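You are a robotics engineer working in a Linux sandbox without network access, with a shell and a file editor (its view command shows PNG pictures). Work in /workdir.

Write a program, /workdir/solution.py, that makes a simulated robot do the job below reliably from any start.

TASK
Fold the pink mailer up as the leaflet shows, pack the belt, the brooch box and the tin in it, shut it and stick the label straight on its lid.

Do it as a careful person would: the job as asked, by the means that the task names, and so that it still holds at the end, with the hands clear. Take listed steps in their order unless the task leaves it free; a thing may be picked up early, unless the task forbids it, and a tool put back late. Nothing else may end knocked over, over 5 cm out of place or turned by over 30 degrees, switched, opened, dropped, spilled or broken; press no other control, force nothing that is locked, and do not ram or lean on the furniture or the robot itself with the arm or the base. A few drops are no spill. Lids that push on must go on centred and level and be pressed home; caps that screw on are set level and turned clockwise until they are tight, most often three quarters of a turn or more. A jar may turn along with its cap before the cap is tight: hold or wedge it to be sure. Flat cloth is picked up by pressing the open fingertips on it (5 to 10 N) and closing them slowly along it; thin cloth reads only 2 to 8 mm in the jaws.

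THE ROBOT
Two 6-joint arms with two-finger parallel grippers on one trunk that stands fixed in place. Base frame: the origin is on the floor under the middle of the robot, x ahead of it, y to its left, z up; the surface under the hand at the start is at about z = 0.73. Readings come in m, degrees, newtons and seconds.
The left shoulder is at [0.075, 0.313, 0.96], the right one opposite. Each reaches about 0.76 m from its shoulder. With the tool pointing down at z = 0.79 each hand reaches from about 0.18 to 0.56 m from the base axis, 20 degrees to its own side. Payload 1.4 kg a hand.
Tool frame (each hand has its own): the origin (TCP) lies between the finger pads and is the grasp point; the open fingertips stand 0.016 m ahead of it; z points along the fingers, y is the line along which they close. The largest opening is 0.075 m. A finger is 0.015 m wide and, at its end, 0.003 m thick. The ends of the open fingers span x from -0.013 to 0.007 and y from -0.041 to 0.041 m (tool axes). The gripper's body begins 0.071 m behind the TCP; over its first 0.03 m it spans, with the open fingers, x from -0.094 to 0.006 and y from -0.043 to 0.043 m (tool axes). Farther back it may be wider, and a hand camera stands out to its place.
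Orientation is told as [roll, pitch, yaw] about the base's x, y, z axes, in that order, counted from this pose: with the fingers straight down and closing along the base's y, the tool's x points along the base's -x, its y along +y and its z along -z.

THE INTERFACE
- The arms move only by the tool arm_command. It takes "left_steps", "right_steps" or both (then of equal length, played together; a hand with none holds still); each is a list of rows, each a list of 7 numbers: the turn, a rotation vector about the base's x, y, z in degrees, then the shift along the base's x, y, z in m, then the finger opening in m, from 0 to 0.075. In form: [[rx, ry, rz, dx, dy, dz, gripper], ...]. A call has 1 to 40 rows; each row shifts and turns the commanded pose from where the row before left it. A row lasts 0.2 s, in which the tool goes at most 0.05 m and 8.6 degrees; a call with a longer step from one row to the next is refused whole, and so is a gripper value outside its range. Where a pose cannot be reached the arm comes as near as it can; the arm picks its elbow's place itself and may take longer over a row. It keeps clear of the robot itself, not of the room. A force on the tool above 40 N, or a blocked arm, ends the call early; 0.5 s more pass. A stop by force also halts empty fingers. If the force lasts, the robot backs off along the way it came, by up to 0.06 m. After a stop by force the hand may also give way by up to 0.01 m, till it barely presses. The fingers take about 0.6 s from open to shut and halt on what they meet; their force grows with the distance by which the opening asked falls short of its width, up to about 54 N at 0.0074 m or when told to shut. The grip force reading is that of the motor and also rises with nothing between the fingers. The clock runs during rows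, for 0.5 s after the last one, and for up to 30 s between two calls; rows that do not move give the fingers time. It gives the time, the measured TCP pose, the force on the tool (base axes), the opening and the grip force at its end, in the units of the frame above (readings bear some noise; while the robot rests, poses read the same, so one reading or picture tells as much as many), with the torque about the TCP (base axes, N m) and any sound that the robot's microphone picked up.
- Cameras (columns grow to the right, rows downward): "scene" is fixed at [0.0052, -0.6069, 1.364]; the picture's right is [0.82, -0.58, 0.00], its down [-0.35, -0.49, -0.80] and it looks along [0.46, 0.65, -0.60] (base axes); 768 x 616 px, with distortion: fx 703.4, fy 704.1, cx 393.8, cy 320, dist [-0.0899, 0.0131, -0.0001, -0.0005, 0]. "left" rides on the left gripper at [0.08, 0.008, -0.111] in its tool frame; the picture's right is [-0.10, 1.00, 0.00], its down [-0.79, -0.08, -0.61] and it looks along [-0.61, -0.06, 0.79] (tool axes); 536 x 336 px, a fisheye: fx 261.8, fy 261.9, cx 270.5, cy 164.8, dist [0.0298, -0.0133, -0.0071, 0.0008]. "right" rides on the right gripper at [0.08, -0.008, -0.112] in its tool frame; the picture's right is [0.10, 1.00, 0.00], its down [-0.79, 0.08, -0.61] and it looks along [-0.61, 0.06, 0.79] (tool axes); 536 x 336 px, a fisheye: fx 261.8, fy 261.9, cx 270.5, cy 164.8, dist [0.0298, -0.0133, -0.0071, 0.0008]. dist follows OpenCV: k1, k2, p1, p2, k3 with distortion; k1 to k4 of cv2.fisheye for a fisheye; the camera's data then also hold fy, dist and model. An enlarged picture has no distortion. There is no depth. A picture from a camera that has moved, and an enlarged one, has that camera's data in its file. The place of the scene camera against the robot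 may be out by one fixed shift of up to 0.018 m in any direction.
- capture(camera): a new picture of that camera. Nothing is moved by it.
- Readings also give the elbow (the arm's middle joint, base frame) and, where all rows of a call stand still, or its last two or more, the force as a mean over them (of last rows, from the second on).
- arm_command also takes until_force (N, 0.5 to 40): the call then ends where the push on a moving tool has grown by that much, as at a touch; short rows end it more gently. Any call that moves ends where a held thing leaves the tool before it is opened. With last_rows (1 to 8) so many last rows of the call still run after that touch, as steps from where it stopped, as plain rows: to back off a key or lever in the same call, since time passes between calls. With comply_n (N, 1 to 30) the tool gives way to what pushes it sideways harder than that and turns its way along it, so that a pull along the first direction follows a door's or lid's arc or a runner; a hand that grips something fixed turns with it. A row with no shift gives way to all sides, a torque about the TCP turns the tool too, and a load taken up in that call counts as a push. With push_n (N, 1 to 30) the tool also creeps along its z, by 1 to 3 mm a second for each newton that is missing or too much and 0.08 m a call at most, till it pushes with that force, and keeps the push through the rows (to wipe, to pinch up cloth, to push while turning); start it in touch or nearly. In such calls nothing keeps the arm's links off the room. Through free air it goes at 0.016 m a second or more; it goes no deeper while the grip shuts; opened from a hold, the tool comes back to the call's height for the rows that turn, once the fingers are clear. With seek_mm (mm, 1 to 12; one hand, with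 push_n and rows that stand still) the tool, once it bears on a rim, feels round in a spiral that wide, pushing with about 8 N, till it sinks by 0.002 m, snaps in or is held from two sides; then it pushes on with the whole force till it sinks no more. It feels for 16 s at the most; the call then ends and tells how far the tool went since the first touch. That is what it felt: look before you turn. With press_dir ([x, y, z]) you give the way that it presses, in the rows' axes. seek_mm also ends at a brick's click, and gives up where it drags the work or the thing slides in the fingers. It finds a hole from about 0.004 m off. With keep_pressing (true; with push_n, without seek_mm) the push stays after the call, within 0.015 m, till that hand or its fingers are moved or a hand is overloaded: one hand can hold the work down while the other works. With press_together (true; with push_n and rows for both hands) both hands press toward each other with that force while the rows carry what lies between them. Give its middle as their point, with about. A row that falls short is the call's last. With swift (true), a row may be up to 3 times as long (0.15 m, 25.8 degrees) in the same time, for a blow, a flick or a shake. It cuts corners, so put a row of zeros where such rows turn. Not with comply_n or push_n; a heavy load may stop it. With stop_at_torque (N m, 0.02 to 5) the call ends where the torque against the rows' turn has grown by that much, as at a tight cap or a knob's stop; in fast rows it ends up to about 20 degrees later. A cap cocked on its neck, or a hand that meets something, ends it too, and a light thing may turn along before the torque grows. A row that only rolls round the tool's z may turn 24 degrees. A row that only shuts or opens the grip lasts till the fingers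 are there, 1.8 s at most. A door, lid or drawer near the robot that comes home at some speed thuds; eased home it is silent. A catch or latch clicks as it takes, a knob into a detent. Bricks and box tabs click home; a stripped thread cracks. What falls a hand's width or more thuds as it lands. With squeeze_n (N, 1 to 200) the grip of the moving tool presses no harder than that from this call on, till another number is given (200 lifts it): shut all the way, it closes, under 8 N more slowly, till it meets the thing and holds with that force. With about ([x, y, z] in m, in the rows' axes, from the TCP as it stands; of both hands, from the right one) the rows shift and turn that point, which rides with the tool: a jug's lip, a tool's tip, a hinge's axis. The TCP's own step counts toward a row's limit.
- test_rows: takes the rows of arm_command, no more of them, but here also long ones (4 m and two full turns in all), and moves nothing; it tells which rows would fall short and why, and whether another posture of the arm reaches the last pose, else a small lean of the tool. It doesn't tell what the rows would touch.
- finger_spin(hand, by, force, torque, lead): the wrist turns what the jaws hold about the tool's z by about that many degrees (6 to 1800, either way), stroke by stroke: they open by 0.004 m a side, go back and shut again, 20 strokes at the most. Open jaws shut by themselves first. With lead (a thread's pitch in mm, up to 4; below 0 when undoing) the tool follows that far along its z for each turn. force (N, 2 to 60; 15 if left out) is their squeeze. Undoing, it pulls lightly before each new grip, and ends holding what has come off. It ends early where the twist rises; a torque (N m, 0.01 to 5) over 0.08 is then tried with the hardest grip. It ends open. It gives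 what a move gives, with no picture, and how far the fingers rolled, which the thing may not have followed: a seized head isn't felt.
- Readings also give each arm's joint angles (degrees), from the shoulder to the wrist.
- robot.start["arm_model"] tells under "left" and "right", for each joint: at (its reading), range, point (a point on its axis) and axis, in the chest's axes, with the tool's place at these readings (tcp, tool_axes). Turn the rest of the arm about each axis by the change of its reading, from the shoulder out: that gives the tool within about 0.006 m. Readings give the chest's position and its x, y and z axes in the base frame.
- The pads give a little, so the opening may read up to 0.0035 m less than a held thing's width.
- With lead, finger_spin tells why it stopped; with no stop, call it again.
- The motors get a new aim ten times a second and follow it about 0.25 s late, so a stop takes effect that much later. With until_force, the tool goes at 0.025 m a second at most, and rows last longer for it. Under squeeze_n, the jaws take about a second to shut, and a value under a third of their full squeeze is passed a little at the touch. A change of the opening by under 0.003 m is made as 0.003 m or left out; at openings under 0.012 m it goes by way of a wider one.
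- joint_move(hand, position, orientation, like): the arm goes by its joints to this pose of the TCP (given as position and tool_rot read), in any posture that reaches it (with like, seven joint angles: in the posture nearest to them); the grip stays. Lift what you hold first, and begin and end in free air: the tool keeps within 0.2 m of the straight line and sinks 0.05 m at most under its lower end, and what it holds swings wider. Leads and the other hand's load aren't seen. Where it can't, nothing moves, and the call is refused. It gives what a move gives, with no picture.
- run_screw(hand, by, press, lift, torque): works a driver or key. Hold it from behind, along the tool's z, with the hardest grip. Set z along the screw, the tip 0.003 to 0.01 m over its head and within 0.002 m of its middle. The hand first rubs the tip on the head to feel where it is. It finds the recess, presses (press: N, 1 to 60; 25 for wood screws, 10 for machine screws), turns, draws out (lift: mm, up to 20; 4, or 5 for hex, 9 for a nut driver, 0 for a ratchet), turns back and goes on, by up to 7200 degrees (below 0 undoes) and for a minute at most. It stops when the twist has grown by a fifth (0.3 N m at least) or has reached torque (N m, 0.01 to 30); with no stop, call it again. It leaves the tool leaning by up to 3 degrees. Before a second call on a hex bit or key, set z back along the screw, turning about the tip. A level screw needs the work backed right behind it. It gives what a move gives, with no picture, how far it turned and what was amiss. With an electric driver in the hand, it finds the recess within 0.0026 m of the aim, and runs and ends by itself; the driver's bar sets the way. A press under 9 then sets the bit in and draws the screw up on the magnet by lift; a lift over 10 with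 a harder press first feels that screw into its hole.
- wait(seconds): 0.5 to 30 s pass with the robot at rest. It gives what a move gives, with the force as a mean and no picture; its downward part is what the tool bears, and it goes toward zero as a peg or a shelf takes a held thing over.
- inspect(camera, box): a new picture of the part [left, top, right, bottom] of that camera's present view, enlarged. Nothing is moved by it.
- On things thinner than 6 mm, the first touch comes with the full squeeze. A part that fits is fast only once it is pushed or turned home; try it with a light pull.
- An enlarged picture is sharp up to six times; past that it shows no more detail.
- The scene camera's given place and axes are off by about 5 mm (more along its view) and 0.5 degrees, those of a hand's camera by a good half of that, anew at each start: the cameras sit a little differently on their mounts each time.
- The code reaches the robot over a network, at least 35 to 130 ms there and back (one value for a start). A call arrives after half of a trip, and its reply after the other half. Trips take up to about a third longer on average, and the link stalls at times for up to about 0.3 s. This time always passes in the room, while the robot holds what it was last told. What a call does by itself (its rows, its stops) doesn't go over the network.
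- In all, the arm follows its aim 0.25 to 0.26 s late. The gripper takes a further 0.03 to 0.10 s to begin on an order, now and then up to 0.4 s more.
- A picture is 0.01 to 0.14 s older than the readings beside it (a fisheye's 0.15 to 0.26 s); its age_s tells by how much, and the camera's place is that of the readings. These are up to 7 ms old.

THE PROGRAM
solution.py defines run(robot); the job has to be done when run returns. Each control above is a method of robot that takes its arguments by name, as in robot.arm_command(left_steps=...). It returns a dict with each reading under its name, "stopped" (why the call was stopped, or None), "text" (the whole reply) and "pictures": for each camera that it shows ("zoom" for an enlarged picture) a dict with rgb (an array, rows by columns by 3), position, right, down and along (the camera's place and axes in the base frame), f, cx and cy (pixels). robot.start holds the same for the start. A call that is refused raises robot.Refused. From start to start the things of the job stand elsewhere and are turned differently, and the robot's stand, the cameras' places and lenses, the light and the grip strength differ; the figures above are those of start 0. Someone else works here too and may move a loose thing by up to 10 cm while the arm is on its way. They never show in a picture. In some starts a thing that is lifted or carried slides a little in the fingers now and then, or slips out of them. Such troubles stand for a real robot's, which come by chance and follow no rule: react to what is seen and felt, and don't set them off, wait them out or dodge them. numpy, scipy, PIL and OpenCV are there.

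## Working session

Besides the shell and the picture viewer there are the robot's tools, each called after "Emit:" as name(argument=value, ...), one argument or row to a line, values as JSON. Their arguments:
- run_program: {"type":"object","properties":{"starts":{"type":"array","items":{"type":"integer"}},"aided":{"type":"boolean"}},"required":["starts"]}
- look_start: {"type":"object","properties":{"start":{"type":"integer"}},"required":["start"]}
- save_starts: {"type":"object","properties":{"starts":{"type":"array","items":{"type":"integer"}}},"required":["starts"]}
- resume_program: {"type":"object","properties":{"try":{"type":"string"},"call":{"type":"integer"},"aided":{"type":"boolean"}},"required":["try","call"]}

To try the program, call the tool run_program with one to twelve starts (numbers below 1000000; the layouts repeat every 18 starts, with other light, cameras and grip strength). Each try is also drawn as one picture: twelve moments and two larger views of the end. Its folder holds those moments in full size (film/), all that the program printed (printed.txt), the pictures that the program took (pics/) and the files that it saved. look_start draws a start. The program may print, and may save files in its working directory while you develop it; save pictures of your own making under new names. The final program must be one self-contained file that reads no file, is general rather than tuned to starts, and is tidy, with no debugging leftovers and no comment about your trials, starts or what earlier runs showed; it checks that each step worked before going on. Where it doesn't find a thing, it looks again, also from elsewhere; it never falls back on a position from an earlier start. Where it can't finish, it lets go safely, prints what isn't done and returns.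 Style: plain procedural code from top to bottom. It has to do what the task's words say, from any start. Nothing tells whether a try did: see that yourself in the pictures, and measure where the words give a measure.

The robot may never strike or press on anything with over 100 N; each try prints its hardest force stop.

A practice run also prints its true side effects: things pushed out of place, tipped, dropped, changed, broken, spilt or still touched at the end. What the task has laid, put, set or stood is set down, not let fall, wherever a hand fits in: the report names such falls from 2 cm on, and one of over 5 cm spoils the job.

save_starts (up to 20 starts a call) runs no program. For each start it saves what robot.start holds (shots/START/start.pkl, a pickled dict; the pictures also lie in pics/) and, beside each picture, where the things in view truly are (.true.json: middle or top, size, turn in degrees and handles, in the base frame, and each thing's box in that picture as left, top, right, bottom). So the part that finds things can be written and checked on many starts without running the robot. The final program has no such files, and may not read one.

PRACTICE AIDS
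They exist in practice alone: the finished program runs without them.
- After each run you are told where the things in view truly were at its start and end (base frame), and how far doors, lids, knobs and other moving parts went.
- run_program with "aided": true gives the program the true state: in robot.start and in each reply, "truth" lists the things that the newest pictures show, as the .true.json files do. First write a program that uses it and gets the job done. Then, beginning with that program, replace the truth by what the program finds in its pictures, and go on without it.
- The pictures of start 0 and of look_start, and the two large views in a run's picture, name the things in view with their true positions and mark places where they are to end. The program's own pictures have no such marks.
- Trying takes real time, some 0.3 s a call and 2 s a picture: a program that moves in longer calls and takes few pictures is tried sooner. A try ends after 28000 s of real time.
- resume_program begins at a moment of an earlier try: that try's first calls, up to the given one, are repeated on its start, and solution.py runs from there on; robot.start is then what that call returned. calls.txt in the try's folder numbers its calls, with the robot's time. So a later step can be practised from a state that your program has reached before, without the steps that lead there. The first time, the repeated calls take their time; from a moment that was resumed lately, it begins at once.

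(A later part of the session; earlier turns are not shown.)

```bash
cd /workdir && cat src/30_model.py src/60_moves.py
```

```text
# ---------------------------------------------------------------- the mailer as hinged panels

CARD = 3.0
TABLE = 730.0
MAILER = dict(place=vec(380, -60, TABLE), yaw=-90.0, folds={})


def circle(x, y, radius, first, last, count):
    return [(x + radius * cos(a), y + radius * sin(a)) for a in np.linspace(first, last, count)]


def mirror(points, sx=1, sy=1):
    """Mirrored points, still anticlockwise."""
    return [(sx * x, sy * y) for x, y in points][::sx * sy]


def edge_samples(lines):
    """Points (x, y, dx, dy) about 4 mm apart along the lines."""
    samples = []
    for line in lines:
        for a, b in zip(np.array(line[:-1], float), np.array(line[1:], float)):
            count = max(1, round(np.linalg.norm(b - a) / 4))
            samples += [[*(a + (b - a) * (i + 0.5) / count), *unit(b - a)] for i in range(count)]
    return np.array(samples).reshape(-1, 4)


def blank_panels():
    """Each panel's parent, crease, outline and cut edges on the flat blank."""
    panels = {}

    def add(name, parent, crease, outline, cuts):
        panels[name] = dict(parent=parent, crease=vec(*crease, 0), outline=np.array(outline, float),
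                            out=np.sign(vec(*crease, 0)), cuts=edge_samples(cuts), hull=ConvexHull(outline).equations)

    slot = [(79.3, 16.8), (79.3, 39.5), (84.3, 39.5), (84.3, 16.8), (79.3, 16.8)]
    rim = [(-85, -114.7), *circle(0, -114.7, 11, 180, 0, 7), (85, -114.7)]
    tuck = [(72.5, 218.5), *circle(52, 253, 20.5, 0, 90, 5)]
    tuck += mirror(tuck, -1)
    ear = [(85, 57), (130.5, 57), (134.3, 61.5), (134.3, 96.8), (109.5, 111.2), (85, 112.4)]
    wing = [(77.5, 117.5), (85, 118.7), (96.7, 124.4), (109.5, 135.4), (120.3, 148.7), (128.6, 162), (128.6, 194),
            (77.5, 212.4)]
    outer = [(88, -55.3), (149.5, -55.3), (149.5, 55.3), (88, 55.3)]
    inner = [(156.5, -51), (214.5, -48.2), (214.5, 48.2), (156.5, 51)]
    add("base", None, (0, 0), [(-88, -54), (88, -54), (88, 54), (-88, 54)],
        [mirror(slot, sx, sy) for sx in (1, -1) for sy in (1, -1)])
    add("front wall", "base", (0, -54), [(-85, -54), *rim, (85, -54)], [rim])
    add("back wall", "base", (0, 54), [(85, 54), (85, 115), (-85, 115), (-85, 54)], [])
    add("lid", "back wall", (0, 115), [(77.5, 115), (77.5, 218.5), (-77.5, 218.5), (-77.5, 115)], [])
    add("tuck", "lid", (0, 218.5), tuck, [tuck])
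    for side, s in SIDE.items():
        add(side + " front ear", "front wall", (85 * s, 0), mirror(ear, s, -1), [mirror(ear, s, -1)])
        add(side + " back ear", "back wall", (85 * s, 0), mirror(ear, s), [mirror(ear, s)])
        add(side + " lid wing", "lid", (77.5 * s, 0), mirror(wing, s), [mirror(wing, s)])
        add(side + " outer wall", "base", (88 * s, 0), mirror(outer, s),
            [mirror([(95, -55.3), outer[1]], s, sy) for sy in (1, -1)])
        add(side + " wall top", side + " outer wall", (149.5 * s, 0),
            mirror([(149.5, -51), inner[0], inner[3], (149.5, 51)], s), [])
        add(side + " inner wall", side + " wall top", (156.5 * s, 0), mirror(inner, s),
            [mirror(inner[:2] + [(214.5, -39)], s, sy) for sy in (1, -1)] + [mirror([(214.5, -16), (214.5, 16)], s)])
    return panels


PANELS = blank_panels()


def panel_frames(mailer):
    """For each panel (R, t): a point of the flat blank's middle plane lies at R @ point + t."""
    frames = {"base": (turn(mailer["yaw"] * UP), mailer["place"] + CARD / 2 * UP)}
    for name, panel in PANELS.items():
        if panel["parent"]:
            R0, t0 = frames[panel["parent"]]
            R = turn(cross(panel["out"], UP) * mailer["folds"].get(name, 0))
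            frames[name] = (R0 @ R, t0 + R0 @ (panel["crease"] - R @ panel["crease"]))
    return frames


def within(outline, points):
    a, b = outline, np.roll(outline, -1, 0)
    x, y = points[:, :1], points[:, 1:2]
    crossing = x < (b[:, 0] - a[:, 0]) * (y - a[:, 1]) / (b[:, 1] - a[:, 1] + 1e-9) + a[:, 0]
    return (((a[:, 1] > y) != (b[:, 1] > y)) & crossing).sum(1) % 2 == 1


def first_hit(frames, eye, points):
    """Where the rays from the eye first meet card: 1 at the points themselves, infinite if nowhere."""
    nearest = np.full(len(points), np.inf)
    for name, (R, t) in frames.items():
        e, q = (eye - t) @ R, (points - t) @ R
        along = (np.sign(e[2]) * CARD / 2 - e[2]) / (q[:, 2] - e[2] + 1e-9)
        met = (along > 0) & within(PANELS[name]["outline"], e + along[:, None] * (q - e))
        nearest = np.where(met, np.minimum(along, nearest), nearest)
    return nearest


def on_mailer(*point):
    return MAILER["place"] + along_mailer(*point)


def along_mailer(*direction):
    return turn(MAILER["yaw"] * UP) @ vec(*direction)


def in_mailer(point):
    return (point - MAILER["place"]) @ turn(MAILER["yaw"] * UP)


def folded(changes=()):
    """The panels' frames as they are, or as they would be with some folds changed."""
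    return panel_frames({**MAILER, "folds": {**MAILER["folds"], **dict(changes)}})


# ---------------------------------------------------------------- room for the hands

def gripper_balls():
    """Rows (x, y, z, radius, finger) that roughly fill the shut gripper, from its fingertips."""
    balls = []
    for z, half in ((-3, 1.6), (-10, 2.3), (-19, 3.4), (-30, 5), (-42, 7.5), (-55, 10.5), (-70, 13.5)):
        far = np.interp(-z, (0, 51, 71), (-6, -55, -94))
        for x in np.linspace(6 - half, far + half, 2 + int((6 - far) / 18)):
            balls += [(x, s * half, z, half, s) for s in (1, -1)]
    balls += [(x, y, -102, 17, 0) for x in (-9, -33, -56, -79) for y in (-27, 0, 27)]
    balls += [(-ROLL_OFFSET, 0, z, 36, 0) for z in (-130, -155, -182)]
    balls += [(x, 0, -140, 12, 0) for x in (5, 30, 55)] + [(84, 0, -135, 24, 0)]
    return np.array(balls)


GRIPPER = gripper_balls()
RADII = np.r_[GRIPPER[:, 3], 38, [46] * 5]
# The room that each ball should keep from the card, which the fingertips are meant to touch.
CARD_ROOM = np.r_[np.minimum(-0.22 * GRIPPER[:, 2] - 3, 18), [18] * 6]
# Boxes are (middle, yaw, half size).
BODY = [(vec(0, 0, 829), 0.0, vec(155, 480, 21)), (vec(60, 300, 900), 0.0, vec(55, 55, 70)),
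        (vec(60, -300, 900), 0.0, vec(55, 55, 70))]
ROOM = {}


def arm_balls(hand, way):
    """Middles of the balls round the gripper, the wrist and the forearm."""
    local = GRIPPER[:, :3] + np.outer(GRIPPER[:, 4], (0, way["gap"] / 2, 0))
    _, _, joint_axes, joints = forward(hand, inverse(hand, way["p"], way["R"])[0])
    motor = joints[..., 4:5, :] - 64 * SIDE[hand] * joint_axes[..., 4:5, :]
    links = vec([0, 0.5, 0.5], [0, 1, 0], [0.2, 0.8, 0], [0.4, 0.6, 0], [0.6, 0.4, 0]) @ joints[..., 2:5, :]
    return np.concatenate([way["p"][..., None, :] + local @ way["R"].swapaxes(-1, -2), motor, links], -2)


def box_gaps(balls, boxes):
    return np.min([np.linalg.norm(np.maximum(np.abs((balls - middle) @ turn(yaw * UP)) - half, 0), axis=-1)
                   for middle, yaw, half in boxes], 0) - RADII


def hand_gaps(balls, others):
    squares = dot(balls, balls) + dot(others, others)[:, 0] - 2 * balls @ others.T
    return (np.sqrt(np.abs(squares)) - RADII).min(-1) - RADII


def card_gaps(balls, frames):
    least = balls[..., 2] - MAILER["place"][2]
    for name, (R, t) in frames.items():
        hull, local = PANELS[name]["hull"], (balls - t) @ R
        aside = np.maximum((local[..., :2] @ hull[:, :2].T + hull[:, 2]).max(-1), 0)
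        least = np.minimum(least, np.hypot(aside, local[..., 2]) - CARD / 2)
    return least - RADII


def other(hand):
    return HANDS[1 - HANDS.index(hand)]


def room_gaps(hand, way, beside):
    """For each ball, how far it keeps from the robot, the things about and the other hand's poses beside it."""
    order = as_commanded(hand, way)
    balls, told = arm_balls(hand, way), arm_balls(hand, order)
    gaps = [box_gaps(balls, BODY + list(ROOM.values())), box_gaps(told, BODY)]
    for theirs in beside:
        gaps += [hand_gaps(balls, arm_balls(other(hand), theirs)) - 6,
                 hand_gaps(told, arm_balls(other(hand), as_commanded(other(hand), theirs)))]
    return np.min(gaps, 0)


def crowding(hand, way, shapes, beside=None):
    """How short of room a pose is, or each of an array of them; infinite if it cannot be taken."""
    order = as_commanded(hand, way)
    joints = np.minimum(inverse(hand, way["p"], way["R"])[1], inverse(hand, order["p"], order["R"])[1])
    short = 20 - room_gaps(hand, way, [ARM[other(hand)]["aim"]] if beside is None else beside)
    balls = arm_balls(hand, way)
    for frames in shapes:
        short = np.maximum(short, CARD_ROOM - card_gaps(balls, frames))
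    short = np.maximum(np.concatenate([short, 24 - 2 * joints[..., None]], -1), 0)
    return np.where(short.max(-1) < 18, short.max(-1) ** 2 + 0.2 * (short ** 2).sum(-1), np.inf)


def roomiest(hand, paths, shapes=None, beside=None):
    """Of several paths, the first with enough room, or else the one with the most."""
    best, least = None, np.inf
    for path in paths:
        cost = max(crowding(hand, way, [folded()] if shapes is None else shapes, beside) for way in path)
        if cost < least:
            best, least = path, cost
        if least < 40:
            break
    note("room", hand, least)  #dev
    if best is None:
        raise Failed(f"there is no room for the {hand} hand to work")
    return best


def home(hand, gap=0.0):
    return pose(vec(250, -380 * SIDE[hand], 940), TOOL_DOWN, gap)


def clearance(hand, way):
    """How far an arm keeps from everything."""
    return np.minimum(card_gaps(arm_balls(hand, way), folded()), room_gaps(hand, way, [ARM[other(hand)]["aim"]])).min(-1)


def travel(hand, goal, rest=1):
    """Go through free air to a pose, by a detour if the straight way in the joints is not clear."""
    start = ARM[hand]["aim"]
    (first, _), (last, margin), (away, _) = (inverse(hand, w["p"], w["R"]) for w in (start, goal, home(hand)))
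    if margin < 0:
        raise Failed(f"a place is out of the {hand} arm's reach")
    ends = [(w["p"], min(clearance(hand, w), 25) - 3) for w in (start, goal)]
    chance = np.random.default_rng(0)
    for attempt in range(400):
        pull = min(attempt / 16, 1)
        vias = [q + pull * chance.uniform(0, 1) * (away - q) * (1, 1, 1, 1, 1, chance.uniform(0, 1))
                + pull * chance.normal(0, 8, 6) for q in (first, last)]
        corners = [first] + [np.clip(q, JOINT_LOW + 3, JOINT_HIGH - 3) for q in vias if attempt] + [last]
        joints = np.vstack([np.linspace(a, b, int(np.abs((b - a) / vec(4, 4, 4, 7, 7, 8)).max()) + 2)[1:]
                            for a, b in zip(corners[:-1], corners[1:])])
        p, R = forward(hand, joints)[:2]
        needed = np.minimum(22, np.minimum(*(c + 0.15 * np.linalg.norm(p - end, axis=1) for end, c in ends)))
        if (clearance(hand, pose(p, R, goal["gap"])) > needed).all():
            if not move({hand: [pose(a, b, goal["gap"]) for a, b in zip(p, R)]}, speed=45, spin=8.3, rest=rest):
                raise Failed(f"the {hand} arm met something on its way")
            return
    raise Failed(f"there is no free way for the {hand} arm")


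# ---------------------------------------------------------------- how to hold the hand along a stroke

def all_stances():
    """Tool axes in the mailer's frame, about 15 degrees apart, from straight down to nearly level."""
    stances = []
    for tilt, step in ((0, 360), (12, 45), (23, 30), (34, 15), (45, 15), (56, 15), (66, 15)):
        for heading in range(0, 360, step):
            lean = turn(tilt * cross(vec(cos(heading), sin(heading), 0), UP))
            stances += [lean @ turn(spin * UP) @ TOOL_DOWN for spin in range(0, 360, 15)]
    return np.array(stances)


STANCES = all_stances()
CAMERA_SIDE, JAW_LINE, POINTING = STANCES.transpose(2, 0, 1)


def knot(point, push=(0, 0, 0), folds=(), force=(0, 0, 0), gap=0.0, finger=0, only=True):
    """A place, in the mailer's frame, where a fingertip touches the card while it pushes one way."""
    return dict(point=vec(*point), push=vec(*push), shapes=[folded(f) for f in (folds if isinstance(folds, list) else [folds])],
                force=vec(*force), gap=gap, finger=finger, only=np.broadcast_to(only, len(STANCES)))


def knot_pose(k, stance):
    """The fingertip stands back from the card by what it measures that way."""
    back = np.abs(k["push"] @ STANCES[stance]) @ (4.5, 1.5 if k["finger"] else 3.0, 0)
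    return pose(MAILER["place"] + (k["point"] - back[..., None] * k["push"]) @ turn(MAILER["yaw"] * UP).T,
                turn(MAILER["yaw"] * UP) @ STANCES[stance], k["gap"], along_mailer(*k["force"]), k["finger"])


def knot_costs(hand, k, beside=None):
    """The stances that can be taken at a knot, how short of room they are, and their joint angles."""
    stances = np.flatnonzero(k["only"])
    way = knot_pose(k, stances)
    q, margin = inverse(hand, way["p"], way["R"])
    stances, q = stances[margin > 3], q[margin > 3]
    cost = crowding(hand, knot_pose(k, stances), k["shapes"], beside)
    best = np.argsort(cost)[:min(500, np.isfinite(cost).sum())]
    return stances[best], cost[best], q[best]


def plan(hand, knots, beside=None):
    """Waypoints through the knots, with the hand turned so that it has room and turns little."""
    layers = []
    for k in knots:
        stances, cost, q = knot_costs(hand, k, beside)
        before = None
        if layers and len(stances):
            last, total, last_q, _ = layers[-1]
            cosines = (STANCES[stances].reshape(-1, 9) @ STANCES[last].reshape(-1, 9).T - 1) / 2
            swing = np.degrees(np.arccos(np.clip(cosines, -1, 1)))
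            steps = total + np.where((swing < 25) & (np.abs(q[:, None] - last_q).max(2) < 45), 0.1 * swing ** 2, np.inf)
            before, cost = steps.argmin(1), cost + steps.min(1)
        if not np.isfinite(cost).any():
            note("no plan at", len(layers), k["point"], len(stances))  #dev
            raise Failed(f"there is no room for the {hand} hand to work")
        layers.append((stances, cost, q, before))
    ways, choice = [], layers[-1][1].argmin()
    note("plan", hand, layers[-1][1].min())  #dev
    for k, (stances, _, _, before) in zip(knots[::-1], layers[::-1]):
        ways.insert(0, knot_pose(k, stances[choice]))
        choice = None if before is None else before[choice]
    return ways


# ---------------------------------------------------------------- ways of handling the card

def tool(z, x):
    """Tool axes from directions in the mailer's frame."""
    return axes(along_mailer(*z), along_mailer(*x))


def slanted(tilt, heading, roll=0.0):
    """Tool axes that point down and, by the tilt, along a heading in the mailer's frame (0 is X, 90 is Y)."""
    out = vec(cos(heading), sin(heading), 0)
    R = tool(sin(tilt) * out - cos(tilt) * UP, -out)
    return turn(roll * R[:, 2]) @ R


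def overhang(R, thickness=3.0):
    """How far the lowest corner of a fingertip lies under the middle of its end."""
    return 4.0 * abs(R[2, 0]) + thickness * abs(R[2, 1])


def shifted(way, shift=(0, 0, 0), **changes):
    return {**way, "p": way["p"] + shift, **changes}


def slack(way, rise=0.0):
    return shifted(way, rise * UP, force=np.zeros(3))


def land(hand, way):
    """From above a place, come down gently and then press as the waypoint says."""
    move({hand: slack(way, 5)}, speed=8, rest=0)
    move({hand: [slack(way, -1.5), shifted(way, force=-4 * UP)]}, speed=1.5, push=1, rest=0)
    return move({hand: way}, push=3)


def press_on(hand, way, force):
    travel(hand, slack(way, 25), rest=0)
    land(hand, shifted(way, force=-force * UP))
    show(hand, "press")  #dev


def let_go(hand, rise=25):
    way = ARM[hand]["aim"]
    move({hand: [slack(way), slack(way, 8), slack(way, rise)]}, speed=10, rest=0)


def hold(hand, spots, beside, folds, force=18.0, gaps=(60, 40, 0)):
    """Press the mailer down at one of some spots, out of the way of the other hand and of the coming folds."""
    best, least = None, np.inf
    for rank, gap in enumerate(gaps):
        level = (np.abs(JAW_LINE[:, 2]) < 0.02) | (gap == 0)
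        for x, y in spots:
            k = knot((x, y, CARD), -UP, [{}, *folds], -force * UP, gap, only=level & (POINTING[:, 2] < -0.55))
            stances, cost, _ = knot_costs(hand, k, beside)
            way = knot_pose(k, stances)
            cost = cost + crowding(hand, slack(way, 25), k["shapes"][:1], beside[:1]) + 60 * rank
            cost = cost + 0.01 * np.degrees(np.arccos(-POINTING[stances, 2])) ** 2
            if len(cost) and cost.min() < least:
                best, least = knot_pose(k, stances[cost.argmin()]), cost.min()
    note("hold", hand, least)  #dev
    if best is None:
        raise Failed(f"there is no room for the {hand} hand to hold the mailer")
    press_on(hand, best, force)
```

```bash
cd /workdir && cat exp.py dev/devlib.py devwrap.py
```

```text
def pry_path(point,normal,side,top,chord,away=4.0,down=16.0,lean=4.0):
    point,normal=on_mailer(*point,0),along_mailer(*unit(normal),0)
    R=axes(-cos(2.3)*UP-sin(2.3)*normal,side*cross(normal,UP))
    A=-int(np.sign(normal@R[:,1])); heel=point+(away-75)*normal+CARD*UP; hinge=cross(normal,UP)
    def at(lift=0,gap=75,F=0,H=0,share=1,angle=0,**k):
        return dict(pose(heel+lift*UP,turn(angle*hinge)@R,gap,-F*UP-H*normal,A),finger=A*share,**k)
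    g=75-away
    return [at(25),at(5),at(F=down,share=0.3),at(gap=g,F=down,H=lean,share=0.3,shut=chord-6),*(at(gap=g-a/12,F=down+2+a/4,H=lean,angle=a,shut=chord-6) for a in np.arange(0,top+1,4.0))]
def pry(hand,point,normal,chord,top=28,squeeze=12,**how):
    path=roomiest(hand,[pry_path(point,normal,s,top,chord,**how) for s in (1,-1)]); A=path[0]['finger']
    travel(hand,path[0],rest=0); move({hand:path[1]},speed=8); settle(hand)
    land(hand,path[2]); show(hand,'land',-A)
    move({hand:path[3]},speed=2,rest=4,squeeze_n=squeeze)
    move({hand:path[4:]},spin=3); snap(hand); show(hand,f'up {read_gap(hand):.1f}',-A)
    ok=read_gap(hand)>chord-2
    w=shifted(path[-1],shut=75); u=shifted(w,force=np.zeros(3))
    move({hand:[w,w,u,shifted(u,8*UP),dict(path[0],p=path[0]['p']+top*0.7*UP)]},speed=8,push=6,squeeze_n=200)
    return ok
def blade(p,psi,s):
    return tool((-s*cos(p)*cos(psi),cos(p)*sin(psi),-sin(p)),(0,-1,0))
def back_path(s,p,psi,p1,psi1,r1):
    def at(th,X,F=0.7):
        r=np.interp(th,(0,30,120,138),(186,188,178,r1)); R=blade(np.interp(th,(50,130),(p,p1)),np.interp(th,(50,130),(psi,psi1)),s)
        return pose(on_mailer(s*X,54+r*cos(th),max(6,r*sin(th))),R,0,F*along_mailer(0,-sin(th),cos(th)))
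    w=at(0,95,F=0)
    return [shifted(w,30*UP),w,at(0,56,F=0),at(10,54),at(20,50)]+[at(th,45) for th in (*range(30,131,10),138)]+[at(142,45,2),at(146,45,3)]
def raise_back(hand):
    s=SIDE[hand]; o=other(hand)
    path=roomiest(hand,[back_path(s,p,psi,p1,psi1,r1) for r1 in (85,105,125) for p in (24,28,32) for psi in (15,25,35) for p1,psi1 in ((55,0),(50,15),(65,15))],shapes=[],beside=[])
    travel(hand,path[0],rest=0)
    hold(o,[(0,-10),(-s*30,-10)],path[:12:3]+path[11:12],[{'back wall':a,'lid':6} for a in (70,86)],force=16)
    move({hand:path[1]},speed=6); settle(hand)
    move({hand:path[2]},speed=4); show(hand,'under')
    move({hand:path[3:12]},speed=10); closeup(); show(hand,'first')
    move({hand:[slack(w) for w in path[11:4:-1]]},speed=12); closeup(); show(hand,'eased')
    let_go(o); MAILER['folds']['back wall']=45
    hold(o,[(-s*170,0),(-s*150,0),(-s*160,-15),(-s*185,-10)],path[6::3]+path[-1:],[{'back wall':a} for a in (70,90,110,125,140,150)],force=16,gaps=(60,45))
    for a,b in((6,12),(12,16),(16,19)):
        move({hand:path[a:b]},speed=10); closeup(); show(hand,'sweep')
    pause(5); closeup(); show(hand,'dwelt')
    back=[slack(w) for w in path[:8:-1]]
    move({hand:back+[shifted(back[-1],along_mailer(s*70,0,20))]},speed=12)
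    let_go(o); MAILER['folds'].update({'back wall':81,'lid':0})
    travel(o,home(o))
def front_path(x,tilt,swing,side,top=152):
    R=slanted(tilt,90+swing,90*side); B=int(np.sign(R[:,1]@along_mailer(0,-1,0)))
    down=unit(along_mailer(0,sin(tilt),-cos(tilt)))
    def at(th,away=0,radial=0,along=0):
        out,ahead=along_mailer(0,-cos(th),sin(th)),along_mailer(0,sin(th),cos(th))
        edge=on_mailer(x,-54,1.5)+60.7*out-1.5*ahead
        depth=np.interp(th,(9,45),(9.5,16))
        p=edge+depth*(down if th<90-tilt else -out)+away*along_mailer(0,-1,0)
        return pose(p,slanted(tilt+np.interp(th,(90,140),(0,14)),90+swing,90*side),np.interp(th,(60,100),(75,30)),-radial*out+along*ahead,B)
    w=at(9,12)
    return [shifted(w,25*UP),w,at(9,1),at(9,0,5)]+[at(th,0,np.interp(th,(20,45),(4,0)),2.5) for th in (*range(15,top-4,6),top)]
def raise_front(hand):
    s=SIDE[hand]; o=other(hand)
    path=roomiest(hand,[front_path(25*s,t,sw*s,side) for t in (25,20,16) for sw in (0,15) for side in (1,-1)],beside=[])
    travel(hand,path[0],rest=0)
    hold(o,[(10*s,30),(-10*s,30)],path[::4]+path[-1:],[{'front wall':a} for a in (90,120,142)],force=20,gaps=(0,))
    move({hand:path[1]},speed=5); settle(hand); f=path[0]['finger']
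    move({hand:path[2:4]},speed=3,push=2); snap(hand); show(hand,'touch',f)
    for a,b in ((4,7),(7,12),(12,20),(20,99)):
        move({hand:path[a:b]},speed=6); snap(hand); show(hand,'sweep',f)
    pause(5); closeup(); show(hand,'dwelt',f)
    back=[slack(w) for w in path[:12:-1]]
    move({hand:back+[shifted(back[-1],45*UP)]},speed=10)
    let_go(o); MAILER['folds']['front wall']=87
    travel(o,home(o))
def pinch_front(hand):
    s=SIDE[hand]
    def path(x,tilt):
        w=pose(on_mailer(s*x,-54,36),slanted(tilt,90+90*s),45)
        return [shifted(w,45*UP),w]
    p=roomiest(hand,[path(x,t) for t in (38,30,22) for x in (38,30)])
    travel(hand,p[0],rest=0); move({hand:p[1]},speed=10); settle(hand)
    move({hand:shifted(p[1],gap=3.0,shut=0)},rest=3,squeeze_n=200); closeup(); show(hand,f'pinched {read_gap(hand):.1f}')
    MAILER['folds']['front wall']=90
def unpinch(hand):
    w=ARM[hand]['aim']; w=pose(w['p'],w['R'],30)
    move({hand:[w,w,shifted(w,50*UP)]},speed=12,rest=0)
def fold_ear(hand,end,top=158):
    s=SIDE[hand]; name=f'{hand} {end} ear'; e=1 if end=='back' else -1
    R,t=folded()[end+' wall']; M=turn(MAILER['yaw']*UP)
    hinge=in_mailer(R@vec(85*s,e*78,0)+t); X=vec(s,0,0); N=R[:,2]@M
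    def at(a,r=37,away=0,F=1.2,rise=0,shape=None):
        out,push=cos(a)*X+sin(a)*N,-sin(a)*X+cos(a)*N
        return knot(hinge+r*out-(1.5+away)*push+rise*UP,push,{name:a if shape is None else shape},F*push,only=POINTING@push>-0.5)
    knots=[at(0,66,12,0),at(0,52,12,0),at(0,38,10,0)]+[at(a) for a in np.linspace(0,top,12)]
    path=plan(hand,knots)
    travel(hand,path[0],rest=0); move({hand:path[1:3]},speed=8,rest=0)
    move({hand:path[3:9]},speed=8); closeup(); show(hand,'ear')
    move({hand:path[9:]},speed=8); pause(3); closeup(); show(hand,'ear')
    back=[slack(w) for w in path[:6:-1]]
    move({hand:back+[shifted(back[-1],along_mailer(s*25,0,15))]},speed=12,rest=0)
    MAILER['folds'][name]=88; closeup(); show(hand,'left ear')
def rocked(way,s,angle):
    T=turn(angle*along_mailer(0,-s,0)); c=on_mailer(-s*88,0,0)
    return {**way,'p':c+T@(way['p']-c),'R':T@way['R']}
def roll_side(hand):
    s=SIDE[hand]; o=other(hand); X=vec(s,0,0)
    def d(a): return cos(a)*X+sin(a)*UP
    def shape(a,u=0): return {hand+' outer wall':a,hand+' wall top':u/2,hand+' inner wall':u/2}
    jaw=-JAW_LINE[:,0]
    def lift(a,r,sh=None,F=0.8):
        return knot(88*X+1.5*UP+r*d(a)-1.5*d(a+90),d(a+90),shape(sh or a),F*d(a+90),0,s,only=(np.abs(JAW_LINE[:,1])<0.45)&(POINTING@d(a+90)>-0.8)&(jaw>0))
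    def roll(u,F=2):
        p=88*X+63*UP+7*d(90+u/2)+38*d(90+u)-1.5*d(180+u)
        gap=(91-s*p[0])*np.interp(u,(30,75),(0,1))
        return knot(p,d(180+u),shape(90,u),F*d(180+u),gap,s,only=jaw>(0.8 if u<45 else 0.95 if u<75 else 0.995))
    knots=[lift(7,150,19,0),lift(7,135,19,0),lift(7,116,19,0)]+[lift(a,np.interp(a,(20,90),(116,107))) for a in range(18,91,12)]+[roll(u) for u in range(15,181,15)]
    path=plan(hand,knots); grip=ARM[o]['aim']
    travel(hand,path[0],rest=0)
    move({o:rocked(grip,s,8)},spin=2); closeup(); show(o,'rocked')
    move({hand:path[1:3]},speed=8,rest=0)
    move({o:grip,hand:path[3]},spin=2); closeup(); show(hand,'under',s)
    for a,b in((4,7),(7,10),(10,13),(13,16),(16,18),(18,20),(20,22)):
        move({hand:path[a:b]},speed=6); closeup(); show(hand,f'roll {read_gap(hand):.1f} {[l for l in STATE["reply"]["text"].splitlines() if "ound" in l or "lick" in l]}',s)
    w=slack(path[-1]); move({hand:shifted(w,shut=0)},rest=4,squeeze_n=25); closeup(); show(hand,f'squeezed {read_gap(hand):.1f} {[l for l in STATE["reply"]["text"].splitlines() if "ound" in l or "lick" in l]}',s)
    w=pose(w['p'],w['R'],30); move({hand:[w,w]},squeeze_n=200); closeup(); show(hand,'opened')
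    move({hand:shifted(w,70*UP)},speed=10)
L,Rr='left','right'
def s_cal(): calibrate(); sync()
def s_pryfront():
    ROOM['feeder']=(vec(453,-326,767),-121,vec(62,62,40))
    for i in range(3):
        ok=pry(Rr,(35,-114.7),(0,-1),61,24); sync()
        if ok: break
def s_front():
    raise_front(Rr); travel(Rr,home(Rr)); sync()
def s_pryback():
    for i in range(3):
        ok=pry(L,(-99,111.6),(0,1),58,28 if i else 20); sync()
        if ok and i: break
def s_back():
    raise_back(L); travel(L,home(L)); sync()
def s_rears():
    MAILER['folds'].update({'back wall':80,'lid':0,'left back ear':0})
    pinch_front(L); sync(); fold_ear(Rr,'front'); fold_ear(Rr,'back'); travel(Rr,home(Rr)); unpinch(L); travel(L,home(L)); sync()
def s_lears():
    pinch_front(Rr); sync(); fold_ear(L,'front'); fold_ear(L,'back'); travel(L,home(L)); sync()
def s_lroll():
    roll_side(L); sync(); travel(L,home(L)); sync(); closeup(130)
STEPS=[s_cal,s_pryfront,s_front,s_pryback,s_back,s_rears,s_lears,s_lroll]

import json, time, pickle
np.set_printoptions(suppress=True,linewidth=200,precision=1)
LOG=open('log.txt','w')
def note(*a):
    print(globals()['WRAP'].n if 'WRAP' in globals() else '',*[round(float(x),1) if isinstance(x,(float,np.floating)) else x for x in a],file=LOG); LOG.flush()
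TRUTH={}
def truth(r=None):
    r=r or STATE['reply']; return {t['name'].replace('pink mailer ',''):t for t in r.get('truth',[])}
def tstr():
    T=truth(); s=''
    if 'pink mailer' in T:
        m=T['pink mailer']; s+=f"M{np.round(1000*vec(*m['centre'])).astype(int)} {m['yaw']:.0f} t{m['tilt']} "
    for k,t in T.items():
        if 'now' in t: TRUTH[k]=t['now']
    return s+' '.join(f"{''.join(w[0] for w in k.split())}={t['now']:.0f}" for k,t in sorted(T.items()) if 'now' in t and abs(t['now'])>0.5)
def show(h,tag='',finger=0):
    r=STATE['reply']; p,R=true_pose(h); w=ARM[h]['aim']
    note(tag,h[0],'aim',in_mailer(w['p']+finger*w['gap']/2*w['R'][:,1]),'is',in_mailer(p+finger*read_gap(h)/2*R[:,1]),tstr())
def snap(*cams):
    for c in cams:
        r=STATE['robot'].capture(camera=c)
        if 'truth' in r: STATE['reply']={**STATE['reply'],'truth':r['truth']}
def closeup(half=260):
    c=dict(STATE['robot'].start['pictures']['scene']); c.update(eye=1000*c['position'],axes=np.array([c['right'],c['down'],c['along']]).T)
    P=on_mailer(0,20,50); u,v=project(c,P); a=half*c['f']/np.linalg.norm(P-c['eye'])
    r=STATE['robot'].inspect(camera='scene',box=[int(max(0,u-a*1.25)),int(max(0,v-a)),int(min(767,u+a*1.25)),int(min(615,v+a))])
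    if 'truth' in r: STATE['reply']={**STATE['reply'],'truth':r['truth']}
def use_truth():
    MAILER['folds'].update({k.replace(' flap',''):t['now'] for k,t in truth().items() if 'now' in t})
def tipzoom(h,finger,half=36):
    r=STATE['robot']; g=read_gap(h)
    c=r.start['pictures'][h]; p0=1000*vec(*r.start[h+'_position']); R0=Rotation.from_euler("xyz", r.start[h + "_tool_rot"], degrees=True).as_matrix() @ TOOL_DOWN
    p0=p0+TIP*R0[:,2]; u,v=project(c,p0+R0@vec(0,finger*g/2,0),1000*c['position'],np.array([c['right'],c['down'],c['along']]).T)
    a=r.inspect(camera=h,box=[int(u-half*1.3),int(v-half),int(u+half*1.3),int(v+half)])
    if 'truth' in a: STATE['reply']={**STATE['reply'],'truth':a['truth']}
def pause(s):
    STATE['reply']=STATE['robot'].wait(seconds=s)

T0={}
def tpose():
    T=truth(); m=T['pink mailer']; c=1000*vec(*m['centre']); return c,m['yaw']
def sync(cam='scene'):
    """dev: follow the true mailer"""
    if cam=='scene': closeup()
    else: snap(cam)
    c,y=tpose(); T=truth()
    if 'label feeder' in T: ROOM['feeder']=(1000*vec(*T['label feeder']['centre']),T['label feeder']['yaw'],vec(62,62,40))
    if not T0:
        m=truth(STATE['robot'].start)['pink mailer']; T0.update(d=MAILER['place']-1000*vec(*m['centre']),y=MAILER['yaw']-m['yaw'])
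    p=c+T0['d']; MAILER.update(place=vec(p[0],p[1],MAILER['place'][2]),yaw=y+T0['y']); use_truth(); note('sync',tstr())

def run(robot):
    import traceback
    out=open('replies.pkl','wb')
    class W:
        Refused=getattr(robot,'Refused',Exception); n=0
        start=dict(robot.start)
        def __getattr__(s,k):
            def f(**kw):
                W.n+=1
                r=getattr(robot,k)(**kw)
                pickle.dump((W.n,k,kw,r),out); out.flush()
                return r
            return f
    globals()['WRAP']=W; w=W(); first=0
    if RESUME:
        S=pickle.load(open(f'{RESUME[0]}/state_{RESUME[1]}.pkl','rb')); W.n=RESUME[1]; W.start=S['start']
        for k,v in S['g'].items(): globals()[k].clear(); globals()[k].update(v)
        ROOM.pop('robot',0); STATE['robot']=w; first=S['i']
    else: start_arms(w)
    pickle.dump((W.n,'start',{},W.start),out)
    for i,step in enumerate(STEPS+[None]):
        if i<first: continue
        g={k:dict(globals()[k]) for k in('ARM','MAILER','ROOM','STATE','T0','TRUTH','THINGS') if k in globals()}; g['STATE'].pop('robot')
        pickle.dump(dict(i=i,g=g,start=W.start),open(f'state_{W.n}.pkl','wb'))
        note('=====',i,getattr(step,'__name__',''))
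        if step is None or i>=STOP: break
        try: step()
        except Exception as e:
            note('EXC',''.join(traceback.format_exc().splitlines(True)[-8:])); print('FAILED',repr(e)); return
```

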